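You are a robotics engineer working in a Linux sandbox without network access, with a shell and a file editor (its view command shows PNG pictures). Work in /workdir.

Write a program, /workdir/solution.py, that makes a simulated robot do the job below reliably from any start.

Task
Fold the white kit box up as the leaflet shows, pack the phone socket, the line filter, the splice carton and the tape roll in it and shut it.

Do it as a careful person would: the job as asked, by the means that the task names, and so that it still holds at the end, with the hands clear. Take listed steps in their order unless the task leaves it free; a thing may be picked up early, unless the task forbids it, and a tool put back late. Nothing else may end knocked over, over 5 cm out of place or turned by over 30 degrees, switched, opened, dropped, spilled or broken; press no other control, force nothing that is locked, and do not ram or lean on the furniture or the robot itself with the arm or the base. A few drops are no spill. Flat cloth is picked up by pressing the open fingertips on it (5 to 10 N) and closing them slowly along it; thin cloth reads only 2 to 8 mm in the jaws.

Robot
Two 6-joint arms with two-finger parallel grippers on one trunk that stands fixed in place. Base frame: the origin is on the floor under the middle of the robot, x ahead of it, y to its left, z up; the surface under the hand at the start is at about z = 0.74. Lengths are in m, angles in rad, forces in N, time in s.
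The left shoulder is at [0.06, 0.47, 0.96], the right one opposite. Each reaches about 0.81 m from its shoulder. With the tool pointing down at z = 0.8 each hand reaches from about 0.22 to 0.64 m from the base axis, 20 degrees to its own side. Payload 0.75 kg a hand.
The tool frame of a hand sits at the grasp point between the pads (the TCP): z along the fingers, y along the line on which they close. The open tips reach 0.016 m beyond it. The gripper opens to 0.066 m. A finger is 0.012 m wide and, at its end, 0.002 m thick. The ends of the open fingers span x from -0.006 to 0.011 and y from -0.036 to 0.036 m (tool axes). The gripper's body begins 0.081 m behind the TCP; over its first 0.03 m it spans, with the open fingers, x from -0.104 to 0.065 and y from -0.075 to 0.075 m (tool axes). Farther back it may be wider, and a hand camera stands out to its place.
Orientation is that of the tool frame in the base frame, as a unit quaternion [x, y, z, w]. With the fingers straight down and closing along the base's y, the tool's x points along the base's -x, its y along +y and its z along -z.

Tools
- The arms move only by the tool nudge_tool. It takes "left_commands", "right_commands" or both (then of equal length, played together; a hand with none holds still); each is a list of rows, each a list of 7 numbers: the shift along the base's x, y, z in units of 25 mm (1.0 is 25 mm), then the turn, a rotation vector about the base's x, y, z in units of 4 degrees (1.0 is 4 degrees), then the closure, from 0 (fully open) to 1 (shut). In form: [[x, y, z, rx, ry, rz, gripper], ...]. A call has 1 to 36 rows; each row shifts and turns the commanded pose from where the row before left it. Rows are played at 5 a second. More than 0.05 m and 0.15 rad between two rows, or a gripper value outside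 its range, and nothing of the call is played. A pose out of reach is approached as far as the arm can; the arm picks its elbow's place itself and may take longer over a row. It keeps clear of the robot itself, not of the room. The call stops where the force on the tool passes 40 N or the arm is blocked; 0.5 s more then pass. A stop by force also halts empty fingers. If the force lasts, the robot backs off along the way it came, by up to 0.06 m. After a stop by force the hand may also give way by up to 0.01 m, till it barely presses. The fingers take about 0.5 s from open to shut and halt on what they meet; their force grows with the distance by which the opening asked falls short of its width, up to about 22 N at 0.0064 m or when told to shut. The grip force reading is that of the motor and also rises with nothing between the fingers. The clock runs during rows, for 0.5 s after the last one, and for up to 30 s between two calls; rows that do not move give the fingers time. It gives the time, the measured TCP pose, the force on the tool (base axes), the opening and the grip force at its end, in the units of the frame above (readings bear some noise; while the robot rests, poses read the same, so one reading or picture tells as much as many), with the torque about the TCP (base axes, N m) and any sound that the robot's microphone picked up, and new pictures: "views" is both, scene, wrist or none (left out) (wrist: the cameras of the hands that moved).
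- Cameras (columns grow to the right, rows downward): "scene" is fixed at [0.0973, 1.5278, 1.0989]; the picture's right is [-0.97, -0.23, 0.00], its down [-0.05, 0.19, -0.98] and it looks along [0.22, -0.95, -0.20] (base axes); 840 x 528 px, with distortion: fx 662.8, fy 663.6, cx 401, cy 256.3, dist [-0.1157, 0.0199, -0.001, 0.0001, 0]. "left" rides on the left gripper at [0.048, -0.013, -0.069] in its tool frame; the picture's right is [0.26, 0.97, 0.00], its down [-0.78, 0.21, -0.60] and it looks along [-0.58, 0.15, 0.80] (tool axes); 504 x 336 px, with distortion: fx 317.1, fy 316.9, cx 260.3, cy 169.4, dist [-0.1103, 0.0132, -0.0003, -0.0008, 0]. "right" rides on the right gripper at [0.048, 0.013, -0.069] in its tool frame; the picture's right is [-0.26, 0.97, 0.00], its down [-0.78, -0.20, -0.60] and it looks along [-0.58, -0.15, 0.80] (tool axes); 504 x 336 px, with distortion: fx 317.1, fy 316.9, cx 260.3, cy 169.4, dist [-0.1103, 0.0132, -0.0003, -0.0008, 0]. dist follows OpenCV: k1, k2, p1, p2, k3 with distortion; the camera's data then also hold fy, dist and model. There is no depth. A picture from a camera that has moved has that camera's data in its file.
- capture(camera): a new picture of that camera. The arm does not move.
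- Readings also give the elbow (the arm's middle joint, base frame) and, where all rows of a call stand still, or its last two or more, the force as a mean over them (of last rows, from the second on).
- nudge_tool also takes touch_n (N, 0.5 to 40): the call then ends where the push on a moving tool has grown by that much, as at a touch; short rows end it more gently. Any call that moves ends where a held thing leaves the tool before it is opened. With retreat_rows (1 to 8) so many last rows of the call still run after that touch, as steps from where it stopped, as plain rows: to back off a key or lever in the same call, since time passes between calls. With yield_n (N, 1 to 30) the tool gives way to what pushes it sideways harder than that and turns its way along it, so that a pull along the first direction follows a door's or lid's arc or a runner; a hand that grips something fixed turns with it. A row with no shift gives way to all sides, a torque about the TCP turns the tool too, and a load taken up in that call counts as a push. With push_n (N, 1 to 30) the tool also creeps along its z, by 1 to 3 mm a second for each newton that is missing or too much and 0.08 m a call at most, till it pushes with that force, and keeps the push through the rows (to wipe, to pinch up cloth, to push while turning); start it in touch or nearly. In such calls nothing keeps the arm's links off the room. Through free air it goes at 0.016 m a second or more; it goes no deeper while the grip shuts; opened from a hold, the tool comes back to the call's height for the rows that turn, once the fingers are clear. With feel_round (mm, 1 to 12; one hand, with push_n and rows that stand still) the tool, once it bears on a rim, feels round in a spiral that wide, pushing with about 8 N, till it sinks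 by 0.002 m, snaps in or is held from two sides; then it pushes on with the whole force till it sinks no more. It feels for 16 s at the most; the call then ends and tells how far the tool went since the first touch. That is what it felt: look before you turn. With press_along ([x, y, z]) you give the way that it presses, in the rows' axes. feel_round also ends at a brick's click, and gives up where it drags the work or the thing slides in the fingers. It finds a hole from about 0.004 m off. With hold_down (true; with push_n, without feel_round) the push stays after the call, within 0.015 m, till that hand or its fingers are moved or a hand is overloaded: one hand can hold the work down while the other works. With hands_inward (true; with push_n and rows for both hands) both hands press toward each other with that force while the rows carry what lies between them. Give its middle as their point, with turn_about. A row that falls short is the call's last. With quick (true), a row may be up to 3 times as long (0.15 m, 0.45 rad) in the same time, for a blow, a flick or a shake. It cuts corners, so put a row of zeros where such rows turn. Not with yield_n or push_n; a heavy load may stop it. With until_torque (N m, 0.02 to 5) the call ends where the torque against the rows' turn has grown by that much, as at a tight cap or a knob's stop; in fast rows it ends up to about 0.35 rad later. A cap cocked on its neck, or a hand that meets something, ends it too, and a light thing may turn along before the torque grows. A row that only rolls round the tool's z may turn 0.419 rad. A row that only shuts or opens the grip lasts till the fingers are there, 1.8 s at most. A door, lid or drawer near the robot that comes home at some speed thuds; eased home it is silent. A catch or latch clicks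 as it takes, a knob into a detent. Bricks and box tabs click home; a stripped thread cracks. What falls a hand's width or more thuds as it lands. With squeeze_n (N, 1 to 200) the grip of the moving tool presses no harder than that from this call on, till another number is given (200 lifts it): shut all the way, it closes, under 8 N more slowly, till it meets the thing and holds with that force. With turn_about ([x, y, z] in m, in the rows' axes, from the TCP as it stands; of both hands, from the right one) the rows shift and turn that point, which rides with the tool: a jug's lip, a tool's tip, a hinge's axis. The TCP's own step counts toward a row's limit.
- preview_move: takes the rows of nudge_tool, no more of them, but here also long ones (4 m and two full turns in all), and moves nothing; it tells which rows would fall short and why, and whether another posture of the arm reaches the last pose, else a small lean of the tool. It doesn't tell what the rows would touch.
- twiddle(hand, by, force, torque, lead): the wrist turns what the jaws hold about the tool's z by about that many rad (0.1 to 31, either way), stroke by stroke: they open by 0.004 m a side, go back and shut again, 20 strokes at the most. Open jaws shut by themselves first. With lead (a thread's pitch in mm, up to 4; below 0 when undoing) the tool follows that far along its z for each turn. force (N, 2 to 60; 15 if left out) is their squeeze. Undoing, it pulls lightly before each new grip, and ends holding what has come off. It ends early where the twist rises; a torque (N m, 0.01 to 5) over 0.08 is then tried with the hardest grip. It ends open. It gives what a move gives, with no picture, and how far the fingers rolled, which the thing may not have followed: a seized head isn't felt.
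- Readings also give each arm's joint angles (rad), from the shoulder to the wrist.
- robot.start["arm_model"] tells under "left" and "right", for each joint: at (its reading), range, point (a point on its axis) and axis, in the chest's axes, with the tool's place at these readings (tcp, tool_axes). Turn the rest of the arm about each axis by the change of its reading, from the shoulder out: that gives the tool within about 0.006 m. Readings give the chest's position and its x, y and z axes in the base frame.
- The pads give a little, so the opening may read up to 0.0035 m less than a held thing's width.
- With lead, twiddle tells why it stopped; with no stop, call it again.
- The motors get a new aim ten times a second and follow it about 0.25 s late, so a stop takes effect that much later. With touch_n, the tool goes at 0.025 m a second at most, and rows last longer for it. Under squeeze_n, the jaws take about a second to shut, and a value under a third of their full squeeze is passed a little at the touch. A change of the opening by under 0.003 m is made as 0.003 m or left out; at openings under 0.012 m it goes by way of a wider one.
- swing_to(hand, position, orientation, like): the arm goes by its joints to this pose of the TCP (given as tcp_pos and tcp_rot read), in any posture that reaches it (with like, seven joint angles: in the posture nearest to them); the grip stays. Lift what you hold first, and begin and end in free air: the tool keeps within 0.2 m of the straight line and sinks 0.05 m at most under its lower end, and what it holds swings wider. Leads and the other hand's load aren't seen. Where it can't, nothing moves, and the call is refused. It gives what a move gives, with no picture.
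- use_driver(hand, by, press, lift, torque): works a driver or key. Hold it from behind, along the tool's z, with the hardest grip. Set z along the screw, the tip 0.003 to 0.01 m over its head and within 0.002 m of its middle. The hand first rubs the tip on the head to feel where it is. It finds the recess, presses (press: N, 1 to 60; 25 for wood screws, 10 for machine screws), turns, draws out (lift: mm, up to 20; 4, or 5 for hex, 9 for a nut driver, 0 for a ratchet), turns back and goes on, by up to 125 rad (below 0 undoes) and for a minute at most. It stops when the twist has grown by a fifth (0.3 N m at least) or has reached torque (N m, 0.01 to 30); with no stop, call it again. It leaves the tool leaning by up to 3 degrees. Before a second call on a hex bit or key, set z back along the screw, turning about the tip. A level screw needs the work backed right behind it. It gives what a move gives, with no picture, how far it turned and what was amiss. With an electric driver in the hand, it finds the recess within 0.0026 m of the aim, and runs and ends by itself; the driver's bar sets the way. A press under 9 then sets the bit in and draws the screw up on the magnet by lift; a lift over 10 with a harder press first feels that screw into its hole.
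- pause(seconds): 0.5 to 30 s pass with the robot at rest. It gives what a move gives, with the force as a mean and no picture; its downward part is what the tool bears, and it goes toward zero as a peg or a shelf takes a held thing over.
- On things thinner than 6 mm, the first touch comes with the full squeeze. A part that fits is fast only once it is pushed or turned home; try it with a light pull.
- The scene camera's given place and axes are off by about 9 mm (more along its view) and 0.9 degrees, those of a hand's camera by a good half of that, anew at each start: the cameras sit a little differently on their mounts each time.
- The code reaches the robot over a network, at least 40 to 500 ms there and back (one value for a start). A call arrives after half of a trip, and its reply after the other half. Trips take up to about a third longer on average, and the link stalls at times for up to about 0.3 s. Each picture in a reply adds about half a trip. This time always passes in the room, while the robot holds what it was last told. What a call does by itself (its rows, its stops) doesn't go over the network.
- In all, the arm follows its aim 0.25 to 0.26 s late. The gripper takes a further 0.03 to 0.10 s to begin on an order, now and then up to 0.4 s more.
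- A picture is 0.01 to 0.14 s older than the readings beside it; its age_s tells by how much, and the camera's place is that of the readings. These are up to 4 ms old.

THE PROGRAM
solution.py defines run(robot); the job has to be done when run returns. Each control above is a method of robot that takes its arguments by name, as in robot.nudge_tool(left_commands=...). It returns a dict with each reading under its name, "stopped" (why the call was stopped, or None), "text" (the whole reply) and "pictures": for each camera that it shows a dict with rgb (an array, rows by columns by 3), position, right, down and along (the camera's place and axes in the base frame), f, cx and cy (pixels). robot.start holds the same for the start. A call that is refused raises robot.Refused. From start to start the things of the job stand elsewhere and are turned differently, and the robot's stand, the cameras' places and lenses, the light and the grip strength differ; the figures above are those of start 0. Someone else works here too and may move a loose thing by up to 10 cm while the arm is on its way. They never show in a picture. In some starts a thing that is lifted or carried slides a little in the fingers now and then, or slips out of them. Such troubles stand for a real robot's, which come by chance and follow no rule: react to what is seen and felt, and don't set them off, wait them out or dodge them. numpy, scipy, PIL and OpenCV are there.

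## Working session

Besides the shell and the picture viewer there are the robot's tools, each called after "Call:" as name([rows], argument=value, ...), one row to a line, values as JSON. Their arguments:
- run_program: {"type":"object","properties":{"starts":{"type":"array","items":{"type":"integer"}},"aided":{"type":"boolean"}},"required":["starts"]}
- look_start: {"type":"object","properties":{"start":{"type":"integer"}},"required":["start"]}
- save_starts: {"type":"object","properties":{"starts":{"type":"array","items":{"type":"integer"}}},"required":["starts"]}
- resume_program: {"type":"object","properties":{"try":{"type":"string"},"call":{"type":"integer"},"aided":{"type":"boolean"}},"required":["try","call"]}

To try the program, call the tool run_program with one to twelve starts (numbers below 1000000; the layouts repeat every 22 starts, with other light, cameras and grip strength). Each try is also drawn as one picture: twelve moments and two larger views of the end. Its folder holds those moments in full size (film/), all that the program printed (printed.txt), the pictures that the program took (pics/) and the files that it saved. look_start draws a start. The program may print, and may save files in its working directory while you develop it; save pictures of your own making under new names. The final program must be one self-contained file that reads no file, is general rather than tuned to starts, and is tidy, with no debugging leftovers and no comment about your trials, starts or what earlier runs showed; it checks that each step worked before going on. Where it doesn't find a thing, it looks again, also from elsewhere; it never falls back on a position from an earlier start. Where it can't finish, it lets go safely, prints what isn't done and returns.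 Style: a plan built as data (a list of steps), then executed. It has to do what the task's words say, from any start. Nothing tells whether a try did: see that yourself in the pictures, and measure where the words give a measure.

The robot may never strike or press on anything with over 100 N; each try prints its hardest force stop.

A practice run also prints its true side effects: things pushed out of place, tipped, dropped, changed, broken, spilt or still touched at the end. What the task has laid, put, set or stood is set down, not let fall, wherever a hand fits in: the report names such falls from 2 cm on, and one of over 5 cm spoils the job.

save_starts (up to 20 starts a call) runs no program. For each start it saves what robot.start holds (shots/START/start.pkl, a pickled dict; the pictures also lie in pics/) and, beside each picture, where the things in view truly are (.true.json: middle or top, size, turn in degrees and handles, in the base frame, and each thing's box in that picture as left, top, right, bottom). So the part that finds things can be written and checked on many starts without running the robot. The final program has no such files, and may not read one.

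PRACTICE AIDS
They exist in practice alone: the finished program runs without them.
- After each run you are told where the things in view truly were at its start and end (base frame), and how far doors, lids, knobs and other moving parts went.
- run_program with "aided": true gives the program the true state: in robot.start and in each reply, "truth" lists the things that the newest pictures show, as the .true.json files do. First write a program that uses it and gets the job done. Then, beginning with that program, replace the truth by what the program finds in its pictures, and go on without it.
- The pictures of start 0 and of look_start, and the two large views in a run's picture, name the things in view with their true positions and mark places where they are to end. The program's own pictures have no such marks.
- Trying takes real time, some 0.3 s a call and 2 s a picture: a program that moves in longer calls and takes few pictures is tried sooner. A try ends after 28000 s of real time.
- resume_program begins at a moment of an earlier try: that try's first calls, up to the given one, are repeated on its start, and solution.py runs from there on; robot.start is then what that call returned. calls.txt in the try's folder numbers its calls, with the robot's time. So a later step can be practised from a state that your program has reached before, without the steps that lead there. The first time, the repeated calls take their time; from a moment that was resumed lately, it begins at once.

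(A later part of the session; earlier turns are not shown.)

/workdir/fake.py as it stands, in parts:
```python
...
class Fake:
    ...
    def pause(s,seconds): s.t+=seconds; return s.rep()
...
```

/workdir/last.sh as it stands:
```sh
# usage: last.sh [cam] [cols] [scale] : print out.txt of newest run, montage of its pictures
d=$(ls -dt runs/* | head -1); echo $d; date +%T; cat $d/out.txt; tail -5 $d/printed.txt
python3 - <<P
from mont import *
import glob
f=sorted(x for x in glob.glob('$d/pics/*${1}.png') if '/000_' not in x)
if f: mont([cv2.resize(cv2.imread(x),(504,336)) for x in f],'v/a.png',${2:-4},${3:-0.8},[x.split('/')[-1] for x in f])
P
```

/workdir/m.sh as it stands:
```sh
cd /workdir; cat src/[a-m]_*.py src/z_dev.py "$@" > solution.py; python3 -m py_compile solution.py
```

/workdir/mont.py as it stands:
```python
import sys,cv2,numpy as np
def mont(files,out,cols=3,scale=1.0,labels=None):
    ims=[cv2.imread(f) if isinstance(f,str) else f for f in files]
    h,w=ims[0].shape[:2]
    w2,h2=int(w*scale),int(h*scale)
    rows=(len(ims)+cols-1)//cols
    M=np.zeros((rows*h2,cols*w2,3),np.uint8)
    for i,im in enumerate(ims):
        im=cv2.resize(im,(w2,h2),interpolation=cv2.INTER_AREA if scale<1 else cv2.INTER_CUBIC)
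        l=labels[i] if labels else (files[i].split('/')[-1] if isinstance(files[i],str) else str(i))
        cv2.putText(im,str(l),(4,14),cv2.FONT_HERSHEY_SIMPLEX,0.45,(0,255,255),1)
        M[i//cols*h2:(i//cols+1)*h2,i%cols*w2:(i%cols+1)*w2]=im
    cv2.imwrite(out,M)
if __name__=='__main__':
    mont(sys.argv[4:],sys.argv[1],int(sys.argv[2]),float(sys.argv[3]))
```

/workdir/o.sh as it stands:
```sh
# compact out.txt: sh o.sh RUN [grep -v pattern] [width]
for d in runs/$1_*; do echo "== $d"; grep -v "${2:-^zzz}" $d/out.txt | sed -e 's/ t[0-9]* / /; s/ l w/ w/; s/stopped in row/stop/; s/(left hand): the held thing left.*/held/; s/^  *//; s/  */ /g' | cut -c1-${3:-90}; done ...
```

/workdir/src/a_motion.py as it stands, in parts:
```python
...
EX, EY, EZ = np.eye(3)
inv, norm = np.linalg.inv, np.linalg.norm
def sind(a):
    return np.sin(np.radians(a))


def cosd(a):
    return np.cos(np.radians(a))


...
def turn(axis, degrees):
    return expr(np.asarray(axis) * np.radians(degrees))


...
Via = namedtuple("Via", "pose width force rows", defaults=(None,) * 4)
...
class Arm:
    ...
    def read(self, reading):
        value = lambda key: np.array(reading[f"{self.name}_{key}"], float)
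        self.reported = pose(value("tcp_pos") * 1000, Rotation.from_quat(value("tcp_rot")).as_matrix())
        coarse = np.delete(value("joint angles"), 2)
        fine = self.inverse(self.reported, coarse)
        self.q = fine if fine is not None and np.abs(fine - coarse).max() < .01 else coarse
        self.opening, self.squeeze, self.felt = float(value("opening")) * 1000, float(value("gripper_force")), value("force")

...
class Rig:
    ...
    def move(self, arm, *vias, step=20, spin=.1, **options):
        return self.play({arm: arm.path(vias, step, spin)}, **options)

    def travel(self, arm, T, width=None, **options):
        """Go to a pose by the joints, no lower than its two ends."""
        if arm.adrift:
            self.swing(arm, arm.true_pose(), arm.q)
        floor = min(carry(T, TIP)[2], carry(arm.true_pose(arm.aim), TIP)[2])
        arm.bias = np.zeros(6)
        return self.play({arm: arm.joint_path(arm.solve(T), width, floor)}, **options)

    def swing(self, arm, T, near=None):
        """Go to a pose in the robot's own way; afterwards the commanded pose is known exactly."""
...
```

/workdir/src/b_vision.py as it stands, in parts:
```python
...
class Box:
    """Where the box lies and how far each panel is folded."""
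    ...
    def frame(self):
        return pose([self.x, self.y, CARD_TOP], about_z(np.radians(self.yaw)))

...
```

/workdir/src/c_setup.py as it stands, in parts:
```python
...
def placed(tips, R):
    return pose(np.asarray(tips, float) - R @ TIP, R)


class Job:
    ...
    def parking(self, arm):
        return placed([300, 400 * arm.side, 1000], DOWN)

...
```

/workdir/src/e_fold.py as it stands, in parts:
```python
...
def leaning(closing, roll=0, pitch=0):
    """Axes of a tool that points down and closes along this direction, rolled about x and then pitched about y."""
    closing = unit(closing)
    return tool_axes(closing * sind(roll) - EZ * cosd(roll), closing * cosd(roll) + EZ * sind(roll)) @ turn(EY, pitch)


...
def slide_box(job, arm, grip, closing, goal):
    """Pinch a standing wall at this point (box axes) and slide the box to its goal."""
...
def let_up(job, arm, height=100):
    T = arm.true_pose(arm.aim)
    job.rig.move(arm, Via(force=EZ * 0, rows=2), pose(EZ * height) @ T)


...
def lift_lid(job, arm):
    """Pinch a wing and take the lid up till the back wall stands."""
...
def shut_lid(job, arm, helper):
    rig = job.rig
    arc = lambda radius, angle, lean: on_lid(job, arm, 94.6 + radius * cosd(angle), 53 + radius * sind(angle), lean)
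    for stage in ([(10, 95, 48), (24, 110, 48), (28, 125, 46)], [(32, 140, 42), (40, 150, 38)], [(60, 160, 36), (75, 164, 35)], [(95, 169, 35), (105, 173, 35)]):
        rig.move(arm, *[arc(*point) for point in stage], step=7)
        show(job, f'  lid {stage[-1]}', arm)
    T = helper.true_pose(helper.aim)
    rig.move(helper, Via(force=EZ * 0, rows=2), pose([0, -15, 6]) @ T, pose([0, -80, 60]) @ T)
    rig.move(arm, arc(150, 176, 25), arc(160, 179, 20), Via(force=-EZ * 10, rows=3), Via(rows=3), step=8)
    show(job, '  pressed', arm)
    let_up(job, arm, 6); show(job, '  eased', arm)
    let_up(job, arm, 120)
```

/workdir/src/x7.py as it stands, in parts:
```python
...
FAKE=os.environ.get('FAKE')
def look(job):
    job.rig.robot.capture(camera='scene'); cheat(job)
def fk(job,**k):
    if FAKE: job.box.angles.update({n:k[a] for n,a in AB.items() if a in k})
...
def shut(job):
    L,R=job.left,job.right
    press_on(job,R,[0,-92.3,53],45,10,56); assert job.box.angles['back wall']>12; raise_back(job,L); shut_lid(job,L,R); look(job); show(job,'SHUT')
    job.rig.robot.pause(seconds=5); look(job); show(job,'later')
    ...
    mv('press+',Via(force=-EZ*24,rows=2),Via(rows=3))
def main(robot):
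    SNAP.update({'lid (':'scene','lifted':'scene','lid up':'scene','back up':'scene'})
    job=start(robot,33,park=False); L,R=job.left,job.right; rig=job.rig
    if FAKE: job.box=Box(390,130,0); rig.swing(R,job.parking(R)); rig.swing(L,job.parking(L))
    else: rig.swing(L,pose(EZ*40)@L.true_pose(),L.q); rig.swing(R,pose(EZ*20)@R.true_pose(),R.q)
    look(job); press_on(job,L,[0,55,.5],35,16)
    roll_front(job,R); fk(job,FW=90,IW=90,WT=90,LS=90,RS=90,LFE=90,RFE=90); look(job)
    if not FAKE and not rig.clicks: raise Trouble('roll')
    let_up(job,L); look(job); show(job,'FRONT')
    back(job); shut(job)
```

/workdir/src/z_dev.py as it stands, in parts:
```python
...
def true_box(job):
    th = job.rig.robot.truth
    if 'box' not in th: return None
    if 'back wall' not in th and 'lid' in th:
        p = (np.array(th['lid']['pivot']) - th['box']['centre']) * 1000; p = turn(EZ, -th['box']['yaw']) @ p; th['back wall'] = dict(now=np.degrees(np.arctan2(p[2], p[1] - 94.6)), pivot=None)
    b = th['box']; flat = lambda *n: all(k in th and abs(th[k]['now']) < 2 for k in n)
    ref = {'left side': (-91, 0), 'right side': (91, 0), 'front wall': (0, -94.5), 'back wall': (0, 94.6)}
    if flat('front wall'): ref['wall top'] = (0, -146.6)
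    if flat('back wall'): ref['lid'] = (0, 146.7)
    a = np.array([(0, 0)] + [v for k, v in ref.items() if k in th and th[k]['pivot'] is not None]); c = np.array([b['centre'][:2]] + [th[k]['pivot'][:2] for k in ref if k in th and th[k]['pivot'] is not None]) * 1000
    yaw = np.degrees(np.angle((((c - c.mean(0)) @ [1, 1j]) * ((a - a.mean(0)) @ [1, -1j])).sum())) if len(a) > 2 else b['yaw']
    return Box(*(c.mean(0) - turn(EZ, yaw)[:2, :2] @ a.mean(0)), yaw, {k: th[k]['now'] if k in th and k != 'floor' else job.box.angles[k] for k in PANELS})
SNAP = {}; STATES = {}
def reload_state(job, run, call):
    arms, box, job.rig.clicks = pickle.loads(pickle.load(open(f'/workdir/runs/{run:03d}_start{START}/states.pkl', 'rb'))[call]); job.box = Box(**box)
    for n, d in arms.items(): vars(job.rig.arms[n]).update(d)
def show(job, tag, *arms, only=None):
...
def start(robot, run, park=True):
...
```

Call:
resume_program(try="050_start14", call=393, aided=true)

```text
start 14: the program ran to its end; ended at 980 s after 72 calls; force stops 0; side effects: kit box roll is still touched; picture: runs/052_start14/film.png
truly, at the start (base frame, m): white kit box middle [0.421, 0.092, 0.741], turned 6.0 degrees; phone socket middle [0.322, -0.235, 0.752], turned -99.0 degrees; white kit box inside top [0.421, 0.093, 0.742], turned 6.0 degrees; line filter middle [0.441, -0.206, 0.751], turned -88.0 degrees; splice carton middle [0.549, -0.219, 0.752], turned -80.0 degrees; tape roll middle [0.652, -0.23, 0.749], turned -173.0 degrees; white kit box inner wall middle [0.44, -0.084, 0.741], turned to -0.0 degrees (shut 90.0, open 0.0); white kit box left side middle [0.304, 0.079, 0.741], turned to 0.0 degrees (shut 90.0, open 0.0); white kit box wall top middle [0.437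, -0.057, 0.741], turned to -0.0 degrees (shut 90.0, open 0.0); white kit box left front ear middle [0.318, -0.041, 0.741], turned to -0.0 degrees (shut 90.0, open 0.0); white kit box front wall middle [0.434, -0.028, 0.741], turned to -0.0 degrees (shut 90.0, open 0.0); white kit box left back ear middle [0.292, 0.199, 0.741], turned to 0.0 degrees (shut 90.0, open 0.0); white kit box back wall middle [0.408, 0.212, 0.741], turned to -0.0 degrees (shut 90.0, open 0.0); white kit box right front ear middle [0.55, -0.017, 0.741], turned to -0.0 degrees (shut 90.0, open 0.0); white kit box left lid wing middle [0.287, 0.32, 0.741], turned to 0.0 degrees (shut 90.0, open 0.0); white kit box right side middle [0.537, 0.104, 0.741], turned to 0.0 degrees (shut 90.0, open 0.0)
truly, at the end (base frame, m): white kit box middle [0.395, 0.036, 0.741], turned 1.0 degrees; phone socket middle [0.322, -0.235, 0.752], turned -99.0 degrees; white kit box inside top [0.395, 0.037, 0.742], turned 1.0 degrees; line filter middle [0.441, -0.206, 0.751], turned -88.0 degrees; splice carton middle [0.549, -0.219, 0.752], turned -80.0 degrees; tape roll middle [0.652, -0.23, 0.749], turned -173.0 degrees; white kit box wall top middle [0.396, -0.056, 0.793], turned to 87.2 degrees (shut 90.0, open 0.0); white kit box front wall middle [0.396, -0.058, 0.767], turned to 90.4 degrees (shut 90.0, open 0.0); white kit box inner wall middle [0.396, -0.053, 0.768], turned to 92.0 degrees (shut 90.0, open 0.0); white kit box left front ear middle [0.335, -0.057, 0.766], turned to 89.9 degrees (shut 90.0, open 0.0); white kit box right front ear middle [0.457, -0.055, 0.766], turned to 89.9 degrees (shut 90.0, open 0.0); white kit box left side middle [0.304, 0.034, 0.767], turned to 91.3 degrees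 (shut 90.0, open 0.0); white kit box right side middle [0.485, 0.038, 0.767], turned to 91.4 degrees (shut 90.0, open 0.0); white kit box left back ear middle [0.33, 0.127, 0.766], turned to 90.4 degrees (shut 90.0, open 0.0); white kit box right back ear middle [0.456, 0.129, 0.766], turned to 91.1 degrees (shut 90.0, open 0.0); white kit box lid flap middle [0.389, 0.346, 0.833], turned to 92.6 degrees (shut 90.0, open 0.0)
truly, parts that move: white kit box inner wall turns from 90 (shut) to 0 (open) degrees: -0 at the start, -0 to 105.5 on the way, 92 at the end; white kit box left side turns from 90 (shut) to 0 (open) degrees: 0 at the start, 0 to 91.3 on the way, 91.3 at the end; white kit box wall top turns from 90 (shut) to 0 (open) degrees: -0 at the start, -0 to 101.9 on the way, 87.2 at the end; white kit box left front ear turns from 90 (shut) to 0 (open) degrees: -0 at the start, -0 to 109.5 on the way, 89.9 at the end; white kit box front wall turns from 90 (shut) to 0 (open) degrees: -0 at the start, -0 to 93 on the way, 90.4 at the end; white kit box left back ear turns from 90 (shut) to 0 (open) degrees: 0 at the start, -11.8 to 171.5 on the way, 90.4 at the end; white kit box back wall turns from 90 (shut) to 0 (open) degrees: -0 at the start, -0.4 to 90.5 on the way, 20.1 at the end; white kit box right front ear turns from 90 (shut) to 0 (open) degrees: -0 at the start, -0 to 109.5 on the way, 89.9 at the end
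```

```bash
cd /workdir && sh o.sh 052 'held c\|way\|~\|\^\|File' 140 | tail -n +9 | sed 's/LBE-[0-9]* RBE-[0-9]*//; s/LFE90 RFE90//'
```

```text
roll narrow c17 r[-7,-82,59] w45.8 g1 F4 | 0.8,0.5,0.2 LS82 RS83 LFE99 RFE99  FW91 WT47 IW11
roll level c18 r[-5,-79,48] w34.9 g0 F14 | 0.8,0.5,0.2 LS88 RS88 LFE95 RFE95  FW91 WT74 IW21
roll down c19 r[-5,-85,13] w20.6 g1 F15 | 0.8,0.5,0.2 LS90 RS90   FW90 WT102 IW58
slow8 c20 r w17.6 g6 F22 | -0.2,-0.7,-0.4 
[89.2, 98.0, 65.6] 0
press c21 r w17.6 g6 F11 | -0.2,-0.7,-0.4 
[89.2, 97.8, 65.9] 0
full c22 r w5.3 g33 F7 | -0.3,-0.7,-0.2 
[90.0, 75.5, 104.9] 0
w12 c23 r w12.2 g0 F2 | -0.2,-0.7,-0.4 
[89.6, 73.1, 105.5] 0
slow8 c24 r w5.9 g7 F4 | -0.2,-0.7,-0.4 
[89.7, 75.6, 104.8] 0
press c25 r w6.3 g7 F8 | -0.2,-0.7,-0.4 
[89.5, 86.7, 93.8] 0
w12 c26 r w12.3 g0 F14 | -0.2,-0.7,-0.4 
[89.5, 84.8, 94.4] 0
high c27 r w5.5 g30 F6 | -0.2,-0.7,-0.4 
[89.5, 86.1, 94.3] 0
press c28 r w5.5 g30 F16 | -0.2,-0.7,-0.4 
[89.5, 87.8, 92.7] 0
! 29 heard: click, click
press+ c29 r w5.5 g30 F25 | -0.2,-0.7,-0.4 
[89.5, 88.2, 92.3] 2
FRONT c33 | 0.0,0.0,0.0 LS89 RS89   FW90 WT87 IW92
swept 22 8 c41 l[86,65,30] w46.2 g0 F9 | -0.2,0.0,0.2 LS89 RS89  RBE140 FW90 WT87 IW92 RW94
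pressed c42 l[89,64,31] w10.0 g1 F8 | -0.8,0.2,0.3 LS89 RS92  RBE170 FW90 WT87 IW92 RW94
right back ear c44 l[82,114,93] w51.8 g0 F5 | -0.8,0.2,0.3 LS89 RS92  RBE91 FW90 WT87 IW92 RW94
swept 22 8 c48 l[-83,65,31] w45.8 g0 F7 | -0.0,-0.4,-0.2 LS89 RS91  LBE139 RBE91 FW90 WT87 IW92
pressed c49 l[-88,64,31] w10.3 g0 F8 | 0.8,-0.6,-0.3 LS91 RS91  LBE172 RBE91 FW90 WT87 IW92
left back ear c51 l[-80,114,91] w52.4 g0 F6 | 0.8,-0.6,-0.3 LS91 RS91  LBE91 FW90 WT87 IW92 LW88
BEARS c52 | 0.0,0.0,-0.0 LS91 RS91  LBE91 FW90 WT87 IW92 LW88
lifted c56 l[-88,65,115] w0.8 g33 F13 | -0.8,-0.6,0.3 LS91 RS91  FW90 WT87 IW92 BW90 LID-2 LW90 RW94 FL93
lid lifted c57 l[-89,165,129] w39.8 g0 F5 | 0.8,0.2,-0.5 LS91 RS91  FW90 WT87 IW92 BW20 LID-2 LW89 RW94 FL93
pinched c64 r[-1,-94,28] w5.5 g34 F4 | 0.0,-1.8,0.0 LS91 RS91  LBE90 RBE91 FW90 WT88 IW92 FL93
slid c68 r[0,-94,101] w56.4 g0 F5 | 2.5,0.4,-0.0 LS91 RS91  LBE90 RBE91 FW90 WT87 IW92 FL93
BACK c69 | 0.0,-0.0,0.0 LS91 RS91  LBE90 RBE91 FW90 WT87 IW92 FL93
Traceback (most recent call last):
try: main(L)
back(job); shut(job)
press_on(job,R,[0,-92.3,53],45,10,56); assert job.box.angles['back wall']>12; raise_back(job,L); shut_lid(job,L,R); look(job); show(job,'SHU
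AssertionError

real 247 sim 979.6
13:25:01
```

```bash
cd /workdir && python3 - <<'E'
s=open('src/z_dev.py').read()
s=s.replace("    b = th['box']; flat","""    if 'lid' not in th and 'lid flap' in th:
        p = (np.array(th['lid flap']['pivot']) - th['box']['centre']) * 1000; p = turn(EZ, -th['box']['yaw']) @ p - EY * 94.6; lid = np.degrees(np.arccos(np.clip((p[1:] @ p[1:] - 52.1 ** 2 - 182 ** 2) / (2 * 52.1 * 182), -1, 1))) * (norm(p[1:]) < 230)
        th['lid'] = dict(now=lid, pivot=None); th.setdefault('back wall', dict(now=np.degrees(np.arctan2(p[2], p[1]) - np.arctan2(182 * sind(lid), 52.1 + 182 * cosd(lid))), pivot=None))
    b = th['box']; flat""")
open('src/z_dev.py','w').write(s)
s=open('src/x7.py').read()
s=s[:s.index("def main")]+'''def main(robot):
    SNAP.update({'lid (':'scene','lifted':'scene','lid up':'scene','back up':'scene','pressed':'scene','eased':'scene'})
    job=start(robot,33,park=False); L,R=job.left,job.right; rig=job.rig
    if FAKE: job.box=Box(390,30,0); rig.swing(R,job.parking(R)); rig.swing(L,job.parking(L)); fk(job,BW=20)
    else: reload_state(job,52,69)
    look(job); shut(job)
'''
open('src/x8.py','w').write(s)
E
sh m.sh src/x8.py && python3 fake.py 14 | grep 'way\|~\|real\|Trouble\|Error'
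```

```text
real 0 sim None
```

Call:
resume_program(try="052_start14", call=462, aided=true)

```text
start 14: the program ran to its end; ended at 1019 s after 28 calls; force stops 0; side effects: none; picture: runs/053_start14/film.png
truly, at the start (base frame, m): white kit box middle [0.421, 0.092, 0.741], turned 6.0 degrees; phone socket middle [0.322, -0.235, 0.752], turned -99.0 degrees; white kit box inside top [0.421, 0.093, 0.742], turned 6.0 degrees; line filter middle [0.441, -0.206, 0.751], turned -88.0 degrees; splice carton middle [0.549, -0.219, 0.752], turned -80.0 degrees; tape roll middle [0.652, -0.23, 0.749], turned -173.0 degrees; white kit box inner wall middle [0.44, -0.084, 0.741], turned to -0.0 degrees (shut 90.0, open 0.0); white kit box left side middle [0.304, 0.079, 0.741], turned to 0.0 degrees (shut 90.0, open 0.0); white kit box wall top middle [0.437, -0.057, 0.741], turned to -0.0 degrees (shut 90.0, open 0.0); white kit box left front ear middle [0.318, -0.041, 0.741], turned to -0.0 degrees (shut 90.0, open 0.0); white kit box front wall middle [0.434, -0.028, 0.741], turned to -0.0 degrees (shut 90.0, open 0.0); white kit box left back ear middle [0.292, 0.199, 0.741], turned to 0.0 degrees (shut 90.0, open 0.0); white kit box back wall middle [0.408, 0.212, 0.741], turned to -0.0 degrees (shut 90.0, open 0.0); white kit box right front ear middle [0.55, -0.017, 0.741], turned to -0.0 degrees (shut 90.0, open 0.0); white kit box left lid wing middle [0.287, 0.32, 0.741], turned to 0.0 degrees (shut 90.0, open 0.0); white kit box right side middle [0.537, 0.104, 0.741], turned to 0.0 degrees (shut 90.0, open 0.0)
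truly, at the end (base frame, m): white kit box middle [0.395, -0.009, 0.741], turned 1.0 degrees; phone socket middle [0.322, -0.235, 0.752], turned -99.0 degrees; white kit box inside top [0.395, -0.007, 0.742], turned 1.0 degrees; tape roll middle [0.652, -0.23, 0.749], turned -173.0 degrees; white kit box lid flap middle [0.396, -0.073, 0.872], turned to 93.0 degrees (shut 90.0, open 0.0); white kit box wall top middle [0.397, -0.101, 0.793], turned to 87.2 degrees (shut 90.0, open 0.0); white kit box lid middle [0.394, 0.015, 0.842], turned to 62.8 degrees (shut 90.0, open 0.0); white kit box front wall middle [0.397, -0.103, 0.767], turned to 89.5 degrees (shut 90.0, open 0.0); white kit box inner wall middle [0.397, -0.098, 0.768], turned to 92.0 degrees (shut 90.0, open 0.0); white kit box left front ear middle [0.336, -0.102, 0.766], turned to 89.6 degrees (shut 90.0, open 0.0); white kit box right front ear middle [0.458, -0.099, 0.766], turned to 89.6 degrees (shut 90.0, open 0.0); white kit box right lid wing middle [0.481, 0.002, 0.827], turned to 93.9 degrees (shut 90.0, open 0.0); white kit box left lid wing middle [0.307, -0.002, 0.827], turned to 89.5 degrees (shut 90.0, open 0.0); white kit box left side middle [0.304, -0.011, 0.767], turned to 91.2 degrees (shut 90.0, open 0.0); white kit box right side middle [0.485, -0.006, 0.767], turned to 91.4 degrees (shut 90.0, open 0.0); white kit box back wall middle [0.393, 0.089, 0.767], turned to 84.4 degrees (shut 90.0, open 0.0)
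truly, parts that move: white kit box inner wall turns from 90 (shut) to 0 (open) degrees: -0 at the start, -0 to 105.5 on the way, 92 at the end; white kit box left side turns from 90 (shut) to 0 (open) degrees: 0 at the start, 0 to 91.3 on the way, 91.2 at the end; white kit box wall top turns from 90 (shut) to 0 (open) degrees: -0 at the start, -0 to 101.9 on the way, 87.2 at the end; white kit box left front ear turns from 90 (shut) to 0 (open) degrees: -0 at the start, -0 to 109.5 on the way, 89.6 at the end; white kit box front wall turns from 90 (shut) to 0 (open) degrees: -0 at the start, -0 to 93 on the way, 89.5 at the end; white kit box left back ear turns from 90 (shut) to 0 (open) degrees: 0 at the start, -11.8 to 171.5 on the way, 90.4 at the end; white kit box back wall turns from 90 (shut) to 0 (open) degrees: -0 at the start, -0.4 to 90.6 on the way, 84.4 at the end; white kit box right front ear turns from 90 (shut) to 0 (open) degrees: -0 at the start, -0 to 109.5 on the way, 89.6 at the end
```

```bash
cd /workdir && sh o.sh 053 'held c\|way\|~\|\^\|File' 160 | sed 's/LFE90 RFE90//; s/FW90 WT8. IW9.//'; sh last.sh scene 4 0.9 > /dev/null
```

```text
== runs/053_start14
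lid up c9 l[-2,116,182] w39.8 g0 F7 | 0.0,-0.0,0.0 LS91 RS91   BW82 LID6 LW89 RW94 FL93
back up c11 l[1,99,39] w39.8 g0 F8 | -0.1,-0.3,-0.1 LS91  RBE91  BW90 LW89 RW94
lid (28, 125, 46) c13 l[3,88,73] w39.8 g0 F5 | -0.1,-0.3,-0.1 LS91  RBE91  BW90 LID23 LW89 RW94
lid (40, 150, 38) c15 l[4,69,70] w39.8 g0 F10 | -0.1,-0.3,-0.2 RS91  RBE91  BW90 LID55 LW90 RW94
lid (75, 164, 35) c17 l[4,32,73] w39.8 g0 F12 | -0.1,-0.3,-0.2 RS91  RBE92  BW90 LID72 LW90 RW94
lid (105, 173, 35) c19 l[1,-4,64] w39.8 g0 F11 | 0.3,-0.3,-0.0 LS91 RS91   BW91 LID84 LW90 RW94
pressed c22 l[-2,-56,50] w39.9 g0 F11 | -1.4,-42.7,0.3 LS91 RS91   BW90 LID92 RW94
eased c24 l[0,-60,62] w39.8 g0 F4 | -0.7,-43.5,0.4 LS91 RS91   BW88 LID86 LW90 RW94
SHUT c26 | 0.0,-0.0,-0.0 LS91 RS91   BW84 LID63 LW90 RW94
later c28 | 0.0,-0.0,-0.0 LS91 RS91   BW84 LID63 LW90 RW94
real 76 sim None
13:30:40
```

View /workdir/v/a.png

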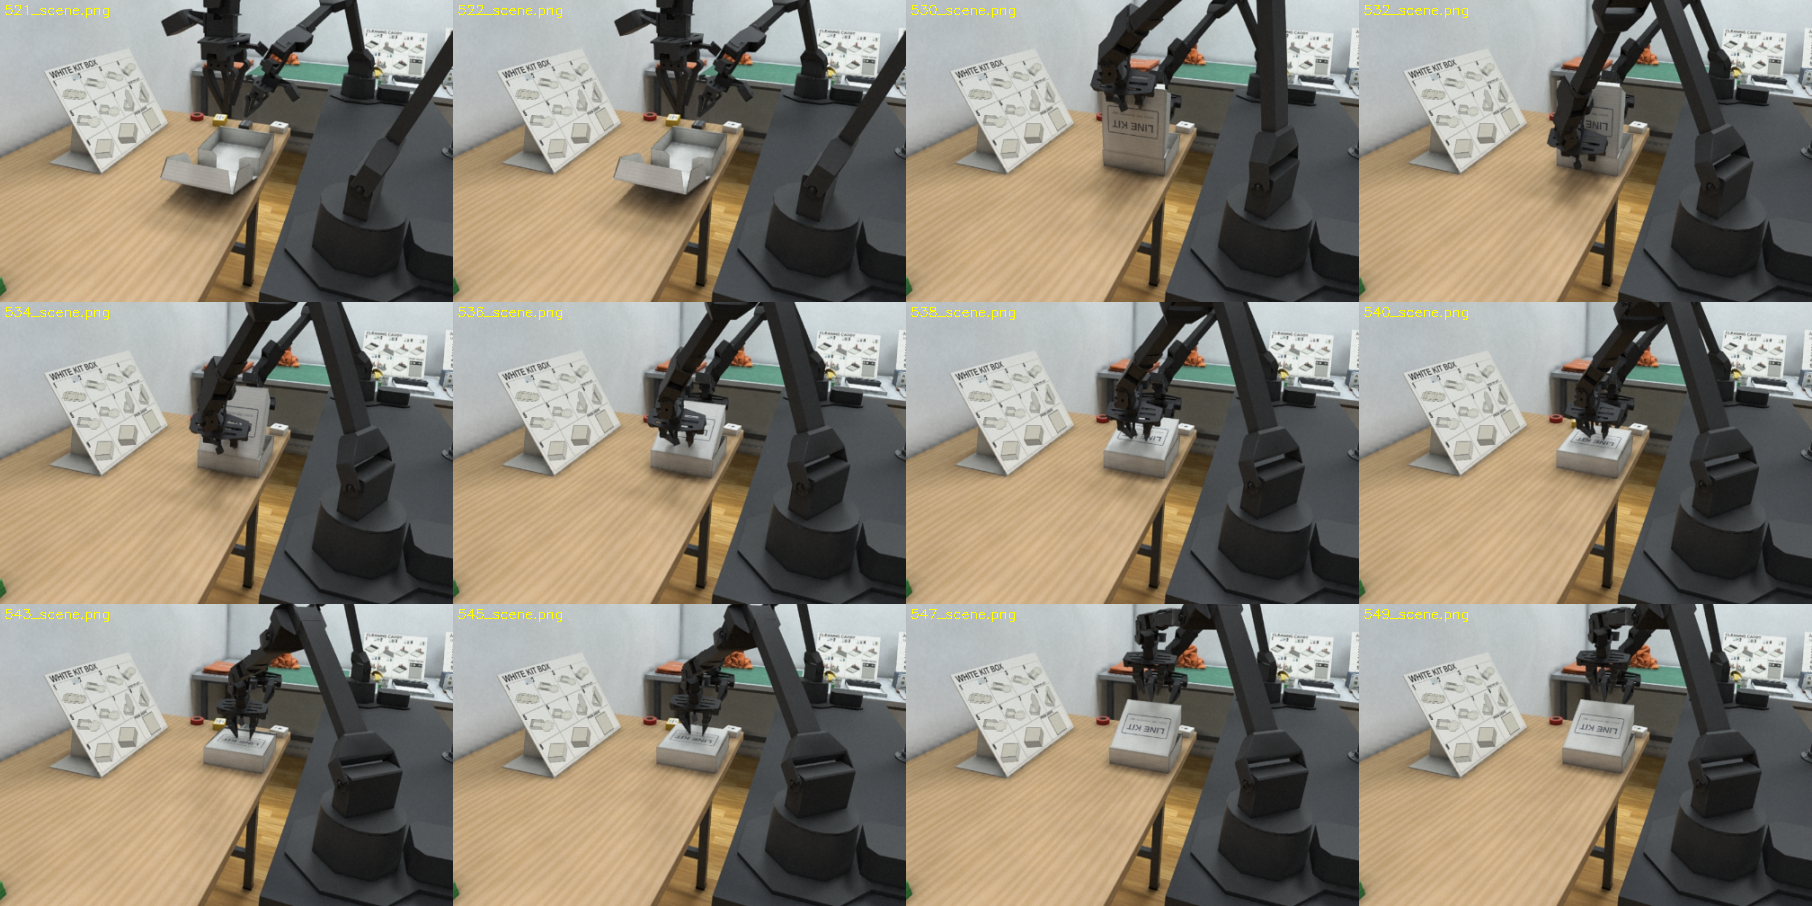

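```bash
cd /workdir && python3 - <<'E'
s=open('src/e_fold.py').read()
a=s.index("    rig.move(arm, arc(150, 176, 25)"); b=len(s)
s=s[:a]+'''    rig.move(arm, arc(105, 182, 35), Via(force=-EZ * 6, rows=3), Via(rows=3), step=5)
    show(job, '  pressed', arm)
    let_up(job, arm, 120)
'''
open('src/e_fold.py','w').write(s)
s=open('src/x7.py').read()
s=s[:s.index("def main")]+'''def main(robot):
    SNAP.update({'lid (1':'scene','pressed':'scene'})
    job=start(robot,33,park=False); L,R=job.left,job.right; rig=job.rig
    if FAKE: job.box=Box(390,130,0); rig.swing(R,job.parking(R)); rig.swing(L,job.parking(L))
    else: reload_state(job,52,52)
    at=lambda y,z: job.box.frame@placed([0,y,z],leaning(EY,10))
    rig.travel(L,at(305,90),4); rig.move(L,at(305,30),at(328,28),at(345,20),at(356,8),at(356,4),Via(),step=8); show(job,'flat',L); rig.move(L,at(345,25),at(310,35),at(310,90)); look(job); show(job,'uncreased')
    lift_lid(job,L); fk(job,BW=28,LID=0); job.rig.travel(L,job.parking(L)); look(job)
    let_up(job,R,60); look(job); slide_box(job,R,[0,-92,30],EY,Box(390,30,0,job.box.angles)); look(job); show(job,'BACK')
    shut(job); robot.pause(seconds=30); look(job); show(job,'30s')
'''
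open('src/x8.py','w').write(s)
E
sh m.sh src/x8.py && python3 fake.py 14 | grep 'way\|~\|real\|Trouble\|Error'
```

```text
real 0 sim None
```

Call:
resume_program(try="052_start14", call=445, aided=true)

```text
start 14: the program ran to its end; ended at 1016 s after 31 calls; force stops 1, the hardest at 40 N; side effects: kit box roll is still touched; kit box lid is still touched; kit box flap is still touched; picture: runs/054_start14/film.png
truly, at the start (base frame, m): white kit box middle [0.421, 0.092, 0.741], turned 6.0 degrees; phone socket middle [0.322, -0.235, 0.752], turned -99.0 degrees; white kit box inside top [0.421, 0.093, 0.742], turned 6.0 degrees; line filter middle [0.441, -0.206, 0.751], turned -88.0 degrees; splice carton middle [0.549, -0.219, 0.752], turned -80.0 degrees; tape roll middle [0.652, -0.23, 0.749], turned -173.0 degrees; white kit box inner wall middle [0.44, -0.084, 0.741], turned to -0.0 degrees (shut 90.0, open 0.0); white kit box left side middle [0.304, 0.079, 0.741], turned to 0.0 degrees (shut 90.0, open 0.0); white kit box wall top middle [0.437, -0.057, 0.741], turned to -0.0 degrees (shut 90.0, open 0.0); white kit box left front ear middle [0.318, -0.041, 0.741], turned to -0.0 degrees (shut 90.0, open 0.0); white kit box front wall middle [0.434, -0.028, 0.741], turned to -0.0 degrees (shut 90.0, open 0.0); white kit box left back ear middle [0.292, 0.199, 0.741], turned to 0.0 degrees (shut 90.0, open 0.0); white kit box back wall middle [0.408, 0.212, 0.741], turned to -0.0 degrees (shut 90.0, open 0.0); white kit box right front ear middle [0.55, -0.017, 0.741], turned to -0.0 degrees (shut 90.0, open 0.0); white kit box left lid wing middle [0.287, 0.32, 0.741], turned to 0.0 degrees (shut 90.0,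 open 0.0); white kit box right side middle [0.537, 0.104, 0.741], turned to 0.0 degrees (shut 90.0, open 0.0)
truly, at the end (base frame, m): white kit box middle [0.416, 0.012, 0.741], turned -2.0 degrees; phone socket middle [0.322, -0.235, 0.752], turned -99.0 degrees; white kit box inside top [0.416, 0.014, 0.742], turned -2.0 degrees; tape roll middle [0.652, -0.23, 0.749], turned -173.0 degrees; white kit box wall top middle [0.414, -0.079, 0.793], turned to 87.5 degrees (shut 90.0, open 0.0); white kit box front wall middle [0.414, -0.082, 0.767], turned to 90.5 degrees (shut 90.0, open 0.0); white kit box inner wall middle [0.414, -0.077, 0.768], turned to 91.7 degrees (shut 90.0, open 0.0); white kit box lid middle [0.417, 0.025, 0.835], turned to 62.1 degrees (shut 90.0, open 0.0); white kit box back wall middle [0.419, 0.107, 0.767], turned to 90.7 degrees (shut 90.0, open 0.0); white kit box right front ear middle [0.475, -0.081, 0.766], turned to 90.0 degrees (shut 90.0, open 0.0); white kit box left front ear middle [0.353, -0.078, 0.766], turned to 90.0 degrees (shut 90.0, open 0.0); white kit box right back ear middle [0.482, 0.097, 0.766], turned to 101.4 degrees (shut 90.0, open 0.0); white kit box left back ear middle [0.356, 0.101, 0.766], turned to 101.3 degrees (shut 90.0, open 0.0); white kit box right lid wing middle [0.502, 0.01, 0.818], turned to 93.9 degrees (shut 90.0, open 0.0); white kit box left lid wing middle [0.329, 0.015, 0.818], turned to 89.5 degrees (shut 90.0, open 0.0); white kit box right side middle [0.507, 0.01, 0.767], turned to 91.3 degrees (shut 90.0, open 0.0)
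truly, parts that move: white kit box inner wall turns from 90 (shut) to 0 (open) degrees: -0 at the start, -0 to 105.5 on the way, 91.7 at the end; white kit box left side turns from 90 (shut) to 0 (open) degrees: 0 at the start, 0 to 91.3 on the way, 91.2 at the end; white kit box wall top turns from 90 (shut) to 0 (open) degrees: -0 at the start, -0 to 101.9 on the way, 87.5 at the end; white kit box left front ear turns from 90 (shut) to 0 (open) degrees: -0 at the start, -0 to 109.5 on the way, 90 at the end; white kit box front wall turns from 90 (shut) to 0 (open) degrees: -0 at the start, -0 to 93 on the way, 90.5 at the end; white kit box left back ear turns from 90 (shut) to 0 (open) degrees: 0 at the start, -11.8 to 171.5 on the way, 101.3 at the end; white kit box back wall turns from 90 (shut) to 0 (open) degrees: -0 at the start, -0.7 to 91 on the way, 90.7 at the end; white kit box right front ear turns from 90 (shut) to 0 (open) degrees: -0 at the start, -0 to 109.5 on the way, 90 at the end
```

```bash
cd /workdir && sh o.sh 054 'held c\|way\|~\|\^\|File' 160 | sed 's/LFE90 RFE90//; s/FW90 WT8. IW9.//'; sh last.sh scene 4 0.9 > /dev/null
```

```text
== runs/054_start14
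flat c2 l[-2,355,5] w5.0 g0 F3 | -0.1,-0.0,0.1 LS91 RS91   RW94 FL10
uncreased c4 | 0.0,0.0,-0.0 LS91 RS91   RW94 FL42
lifted c7 l[-89,66,116] w0.8 g33 F15 | -1.2,-0.4,0.8 LS91  LBE90  BW90 LID-3 LW90
lid lifted c8 l[-87,165,132] w39.9 g0 F5 | 0.1,0.4,-0.1 LS91 RS91  LBE90  BW20 LID-2 LW89
pinched c15 r[0,-92,30] w5.5 g33 F5 | 0.0,1.2,-0.0 LS91 RS91  LBE90 RBE91  BW17 FL44
slid c18 r[1,-93,99] w55.5 g0 F5 | -0.5,0.2,0.4 LS91 RS91  LBE90 RBE91  BW17 FL44
BACK c19 | 0.0,0.0,-0.0 LS91 RS91  LBE90 RBE91  BW17 FL44
lid up c26 l[-1,113,186] w39.9 g0 F8 | 0.1,0.2,-0.2 RS91   BW82 LID6 LW89 RW94 FL46
back up c27 l[1,99,42] w39.9 g0 F9 | -0.2,-0.3,0.0  LBE90 RBE91  BW90 RW94
lid (28, 125, 46) c28 l[4,86,76] w39.9 g0 F6 | -0.2,-0.3,0.0  LBE90 RBE91  BW90 LID24 RW94
lid (40, 150, 38) c29 l[4,70,73] w39.9 g0 F10 | -0.2,-0.3,0.0  LBE90 RBE91  BW90 LID50 FL46
lid (75, 164, 35) c30 l[14,44,74] w40.4 g2 F26 | 6.2,-7.8,-1.2  LBE110 RBE110  BW91 LID62 FL49
! 31 stop 6 (left hand): the force on the tool passed its limit at 40 N (the readings are from after the stop); the commanded pose is now the mea
45,10,56); assert job.box.angles['back wall']>12; raise_back(job,L); shut_lid(job,L,R); look(job); show(job,'SHUT')
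rig.move(arm, *[arc(*point) for point in stage], step=7)
return self.play({arm: arm.path(vias, step, spin)}, **options)
raise Trouble(f"a move was stopped: {self.reply['stopped'] or 'out of reach'}")
<run_path>.Trouble: a move was stopped: stop 6 (left hand): the force on the tool passed its limit at 40 N (the readings are from after the stop); the commanded

real 126 sim 1016.1
13:39:03
```

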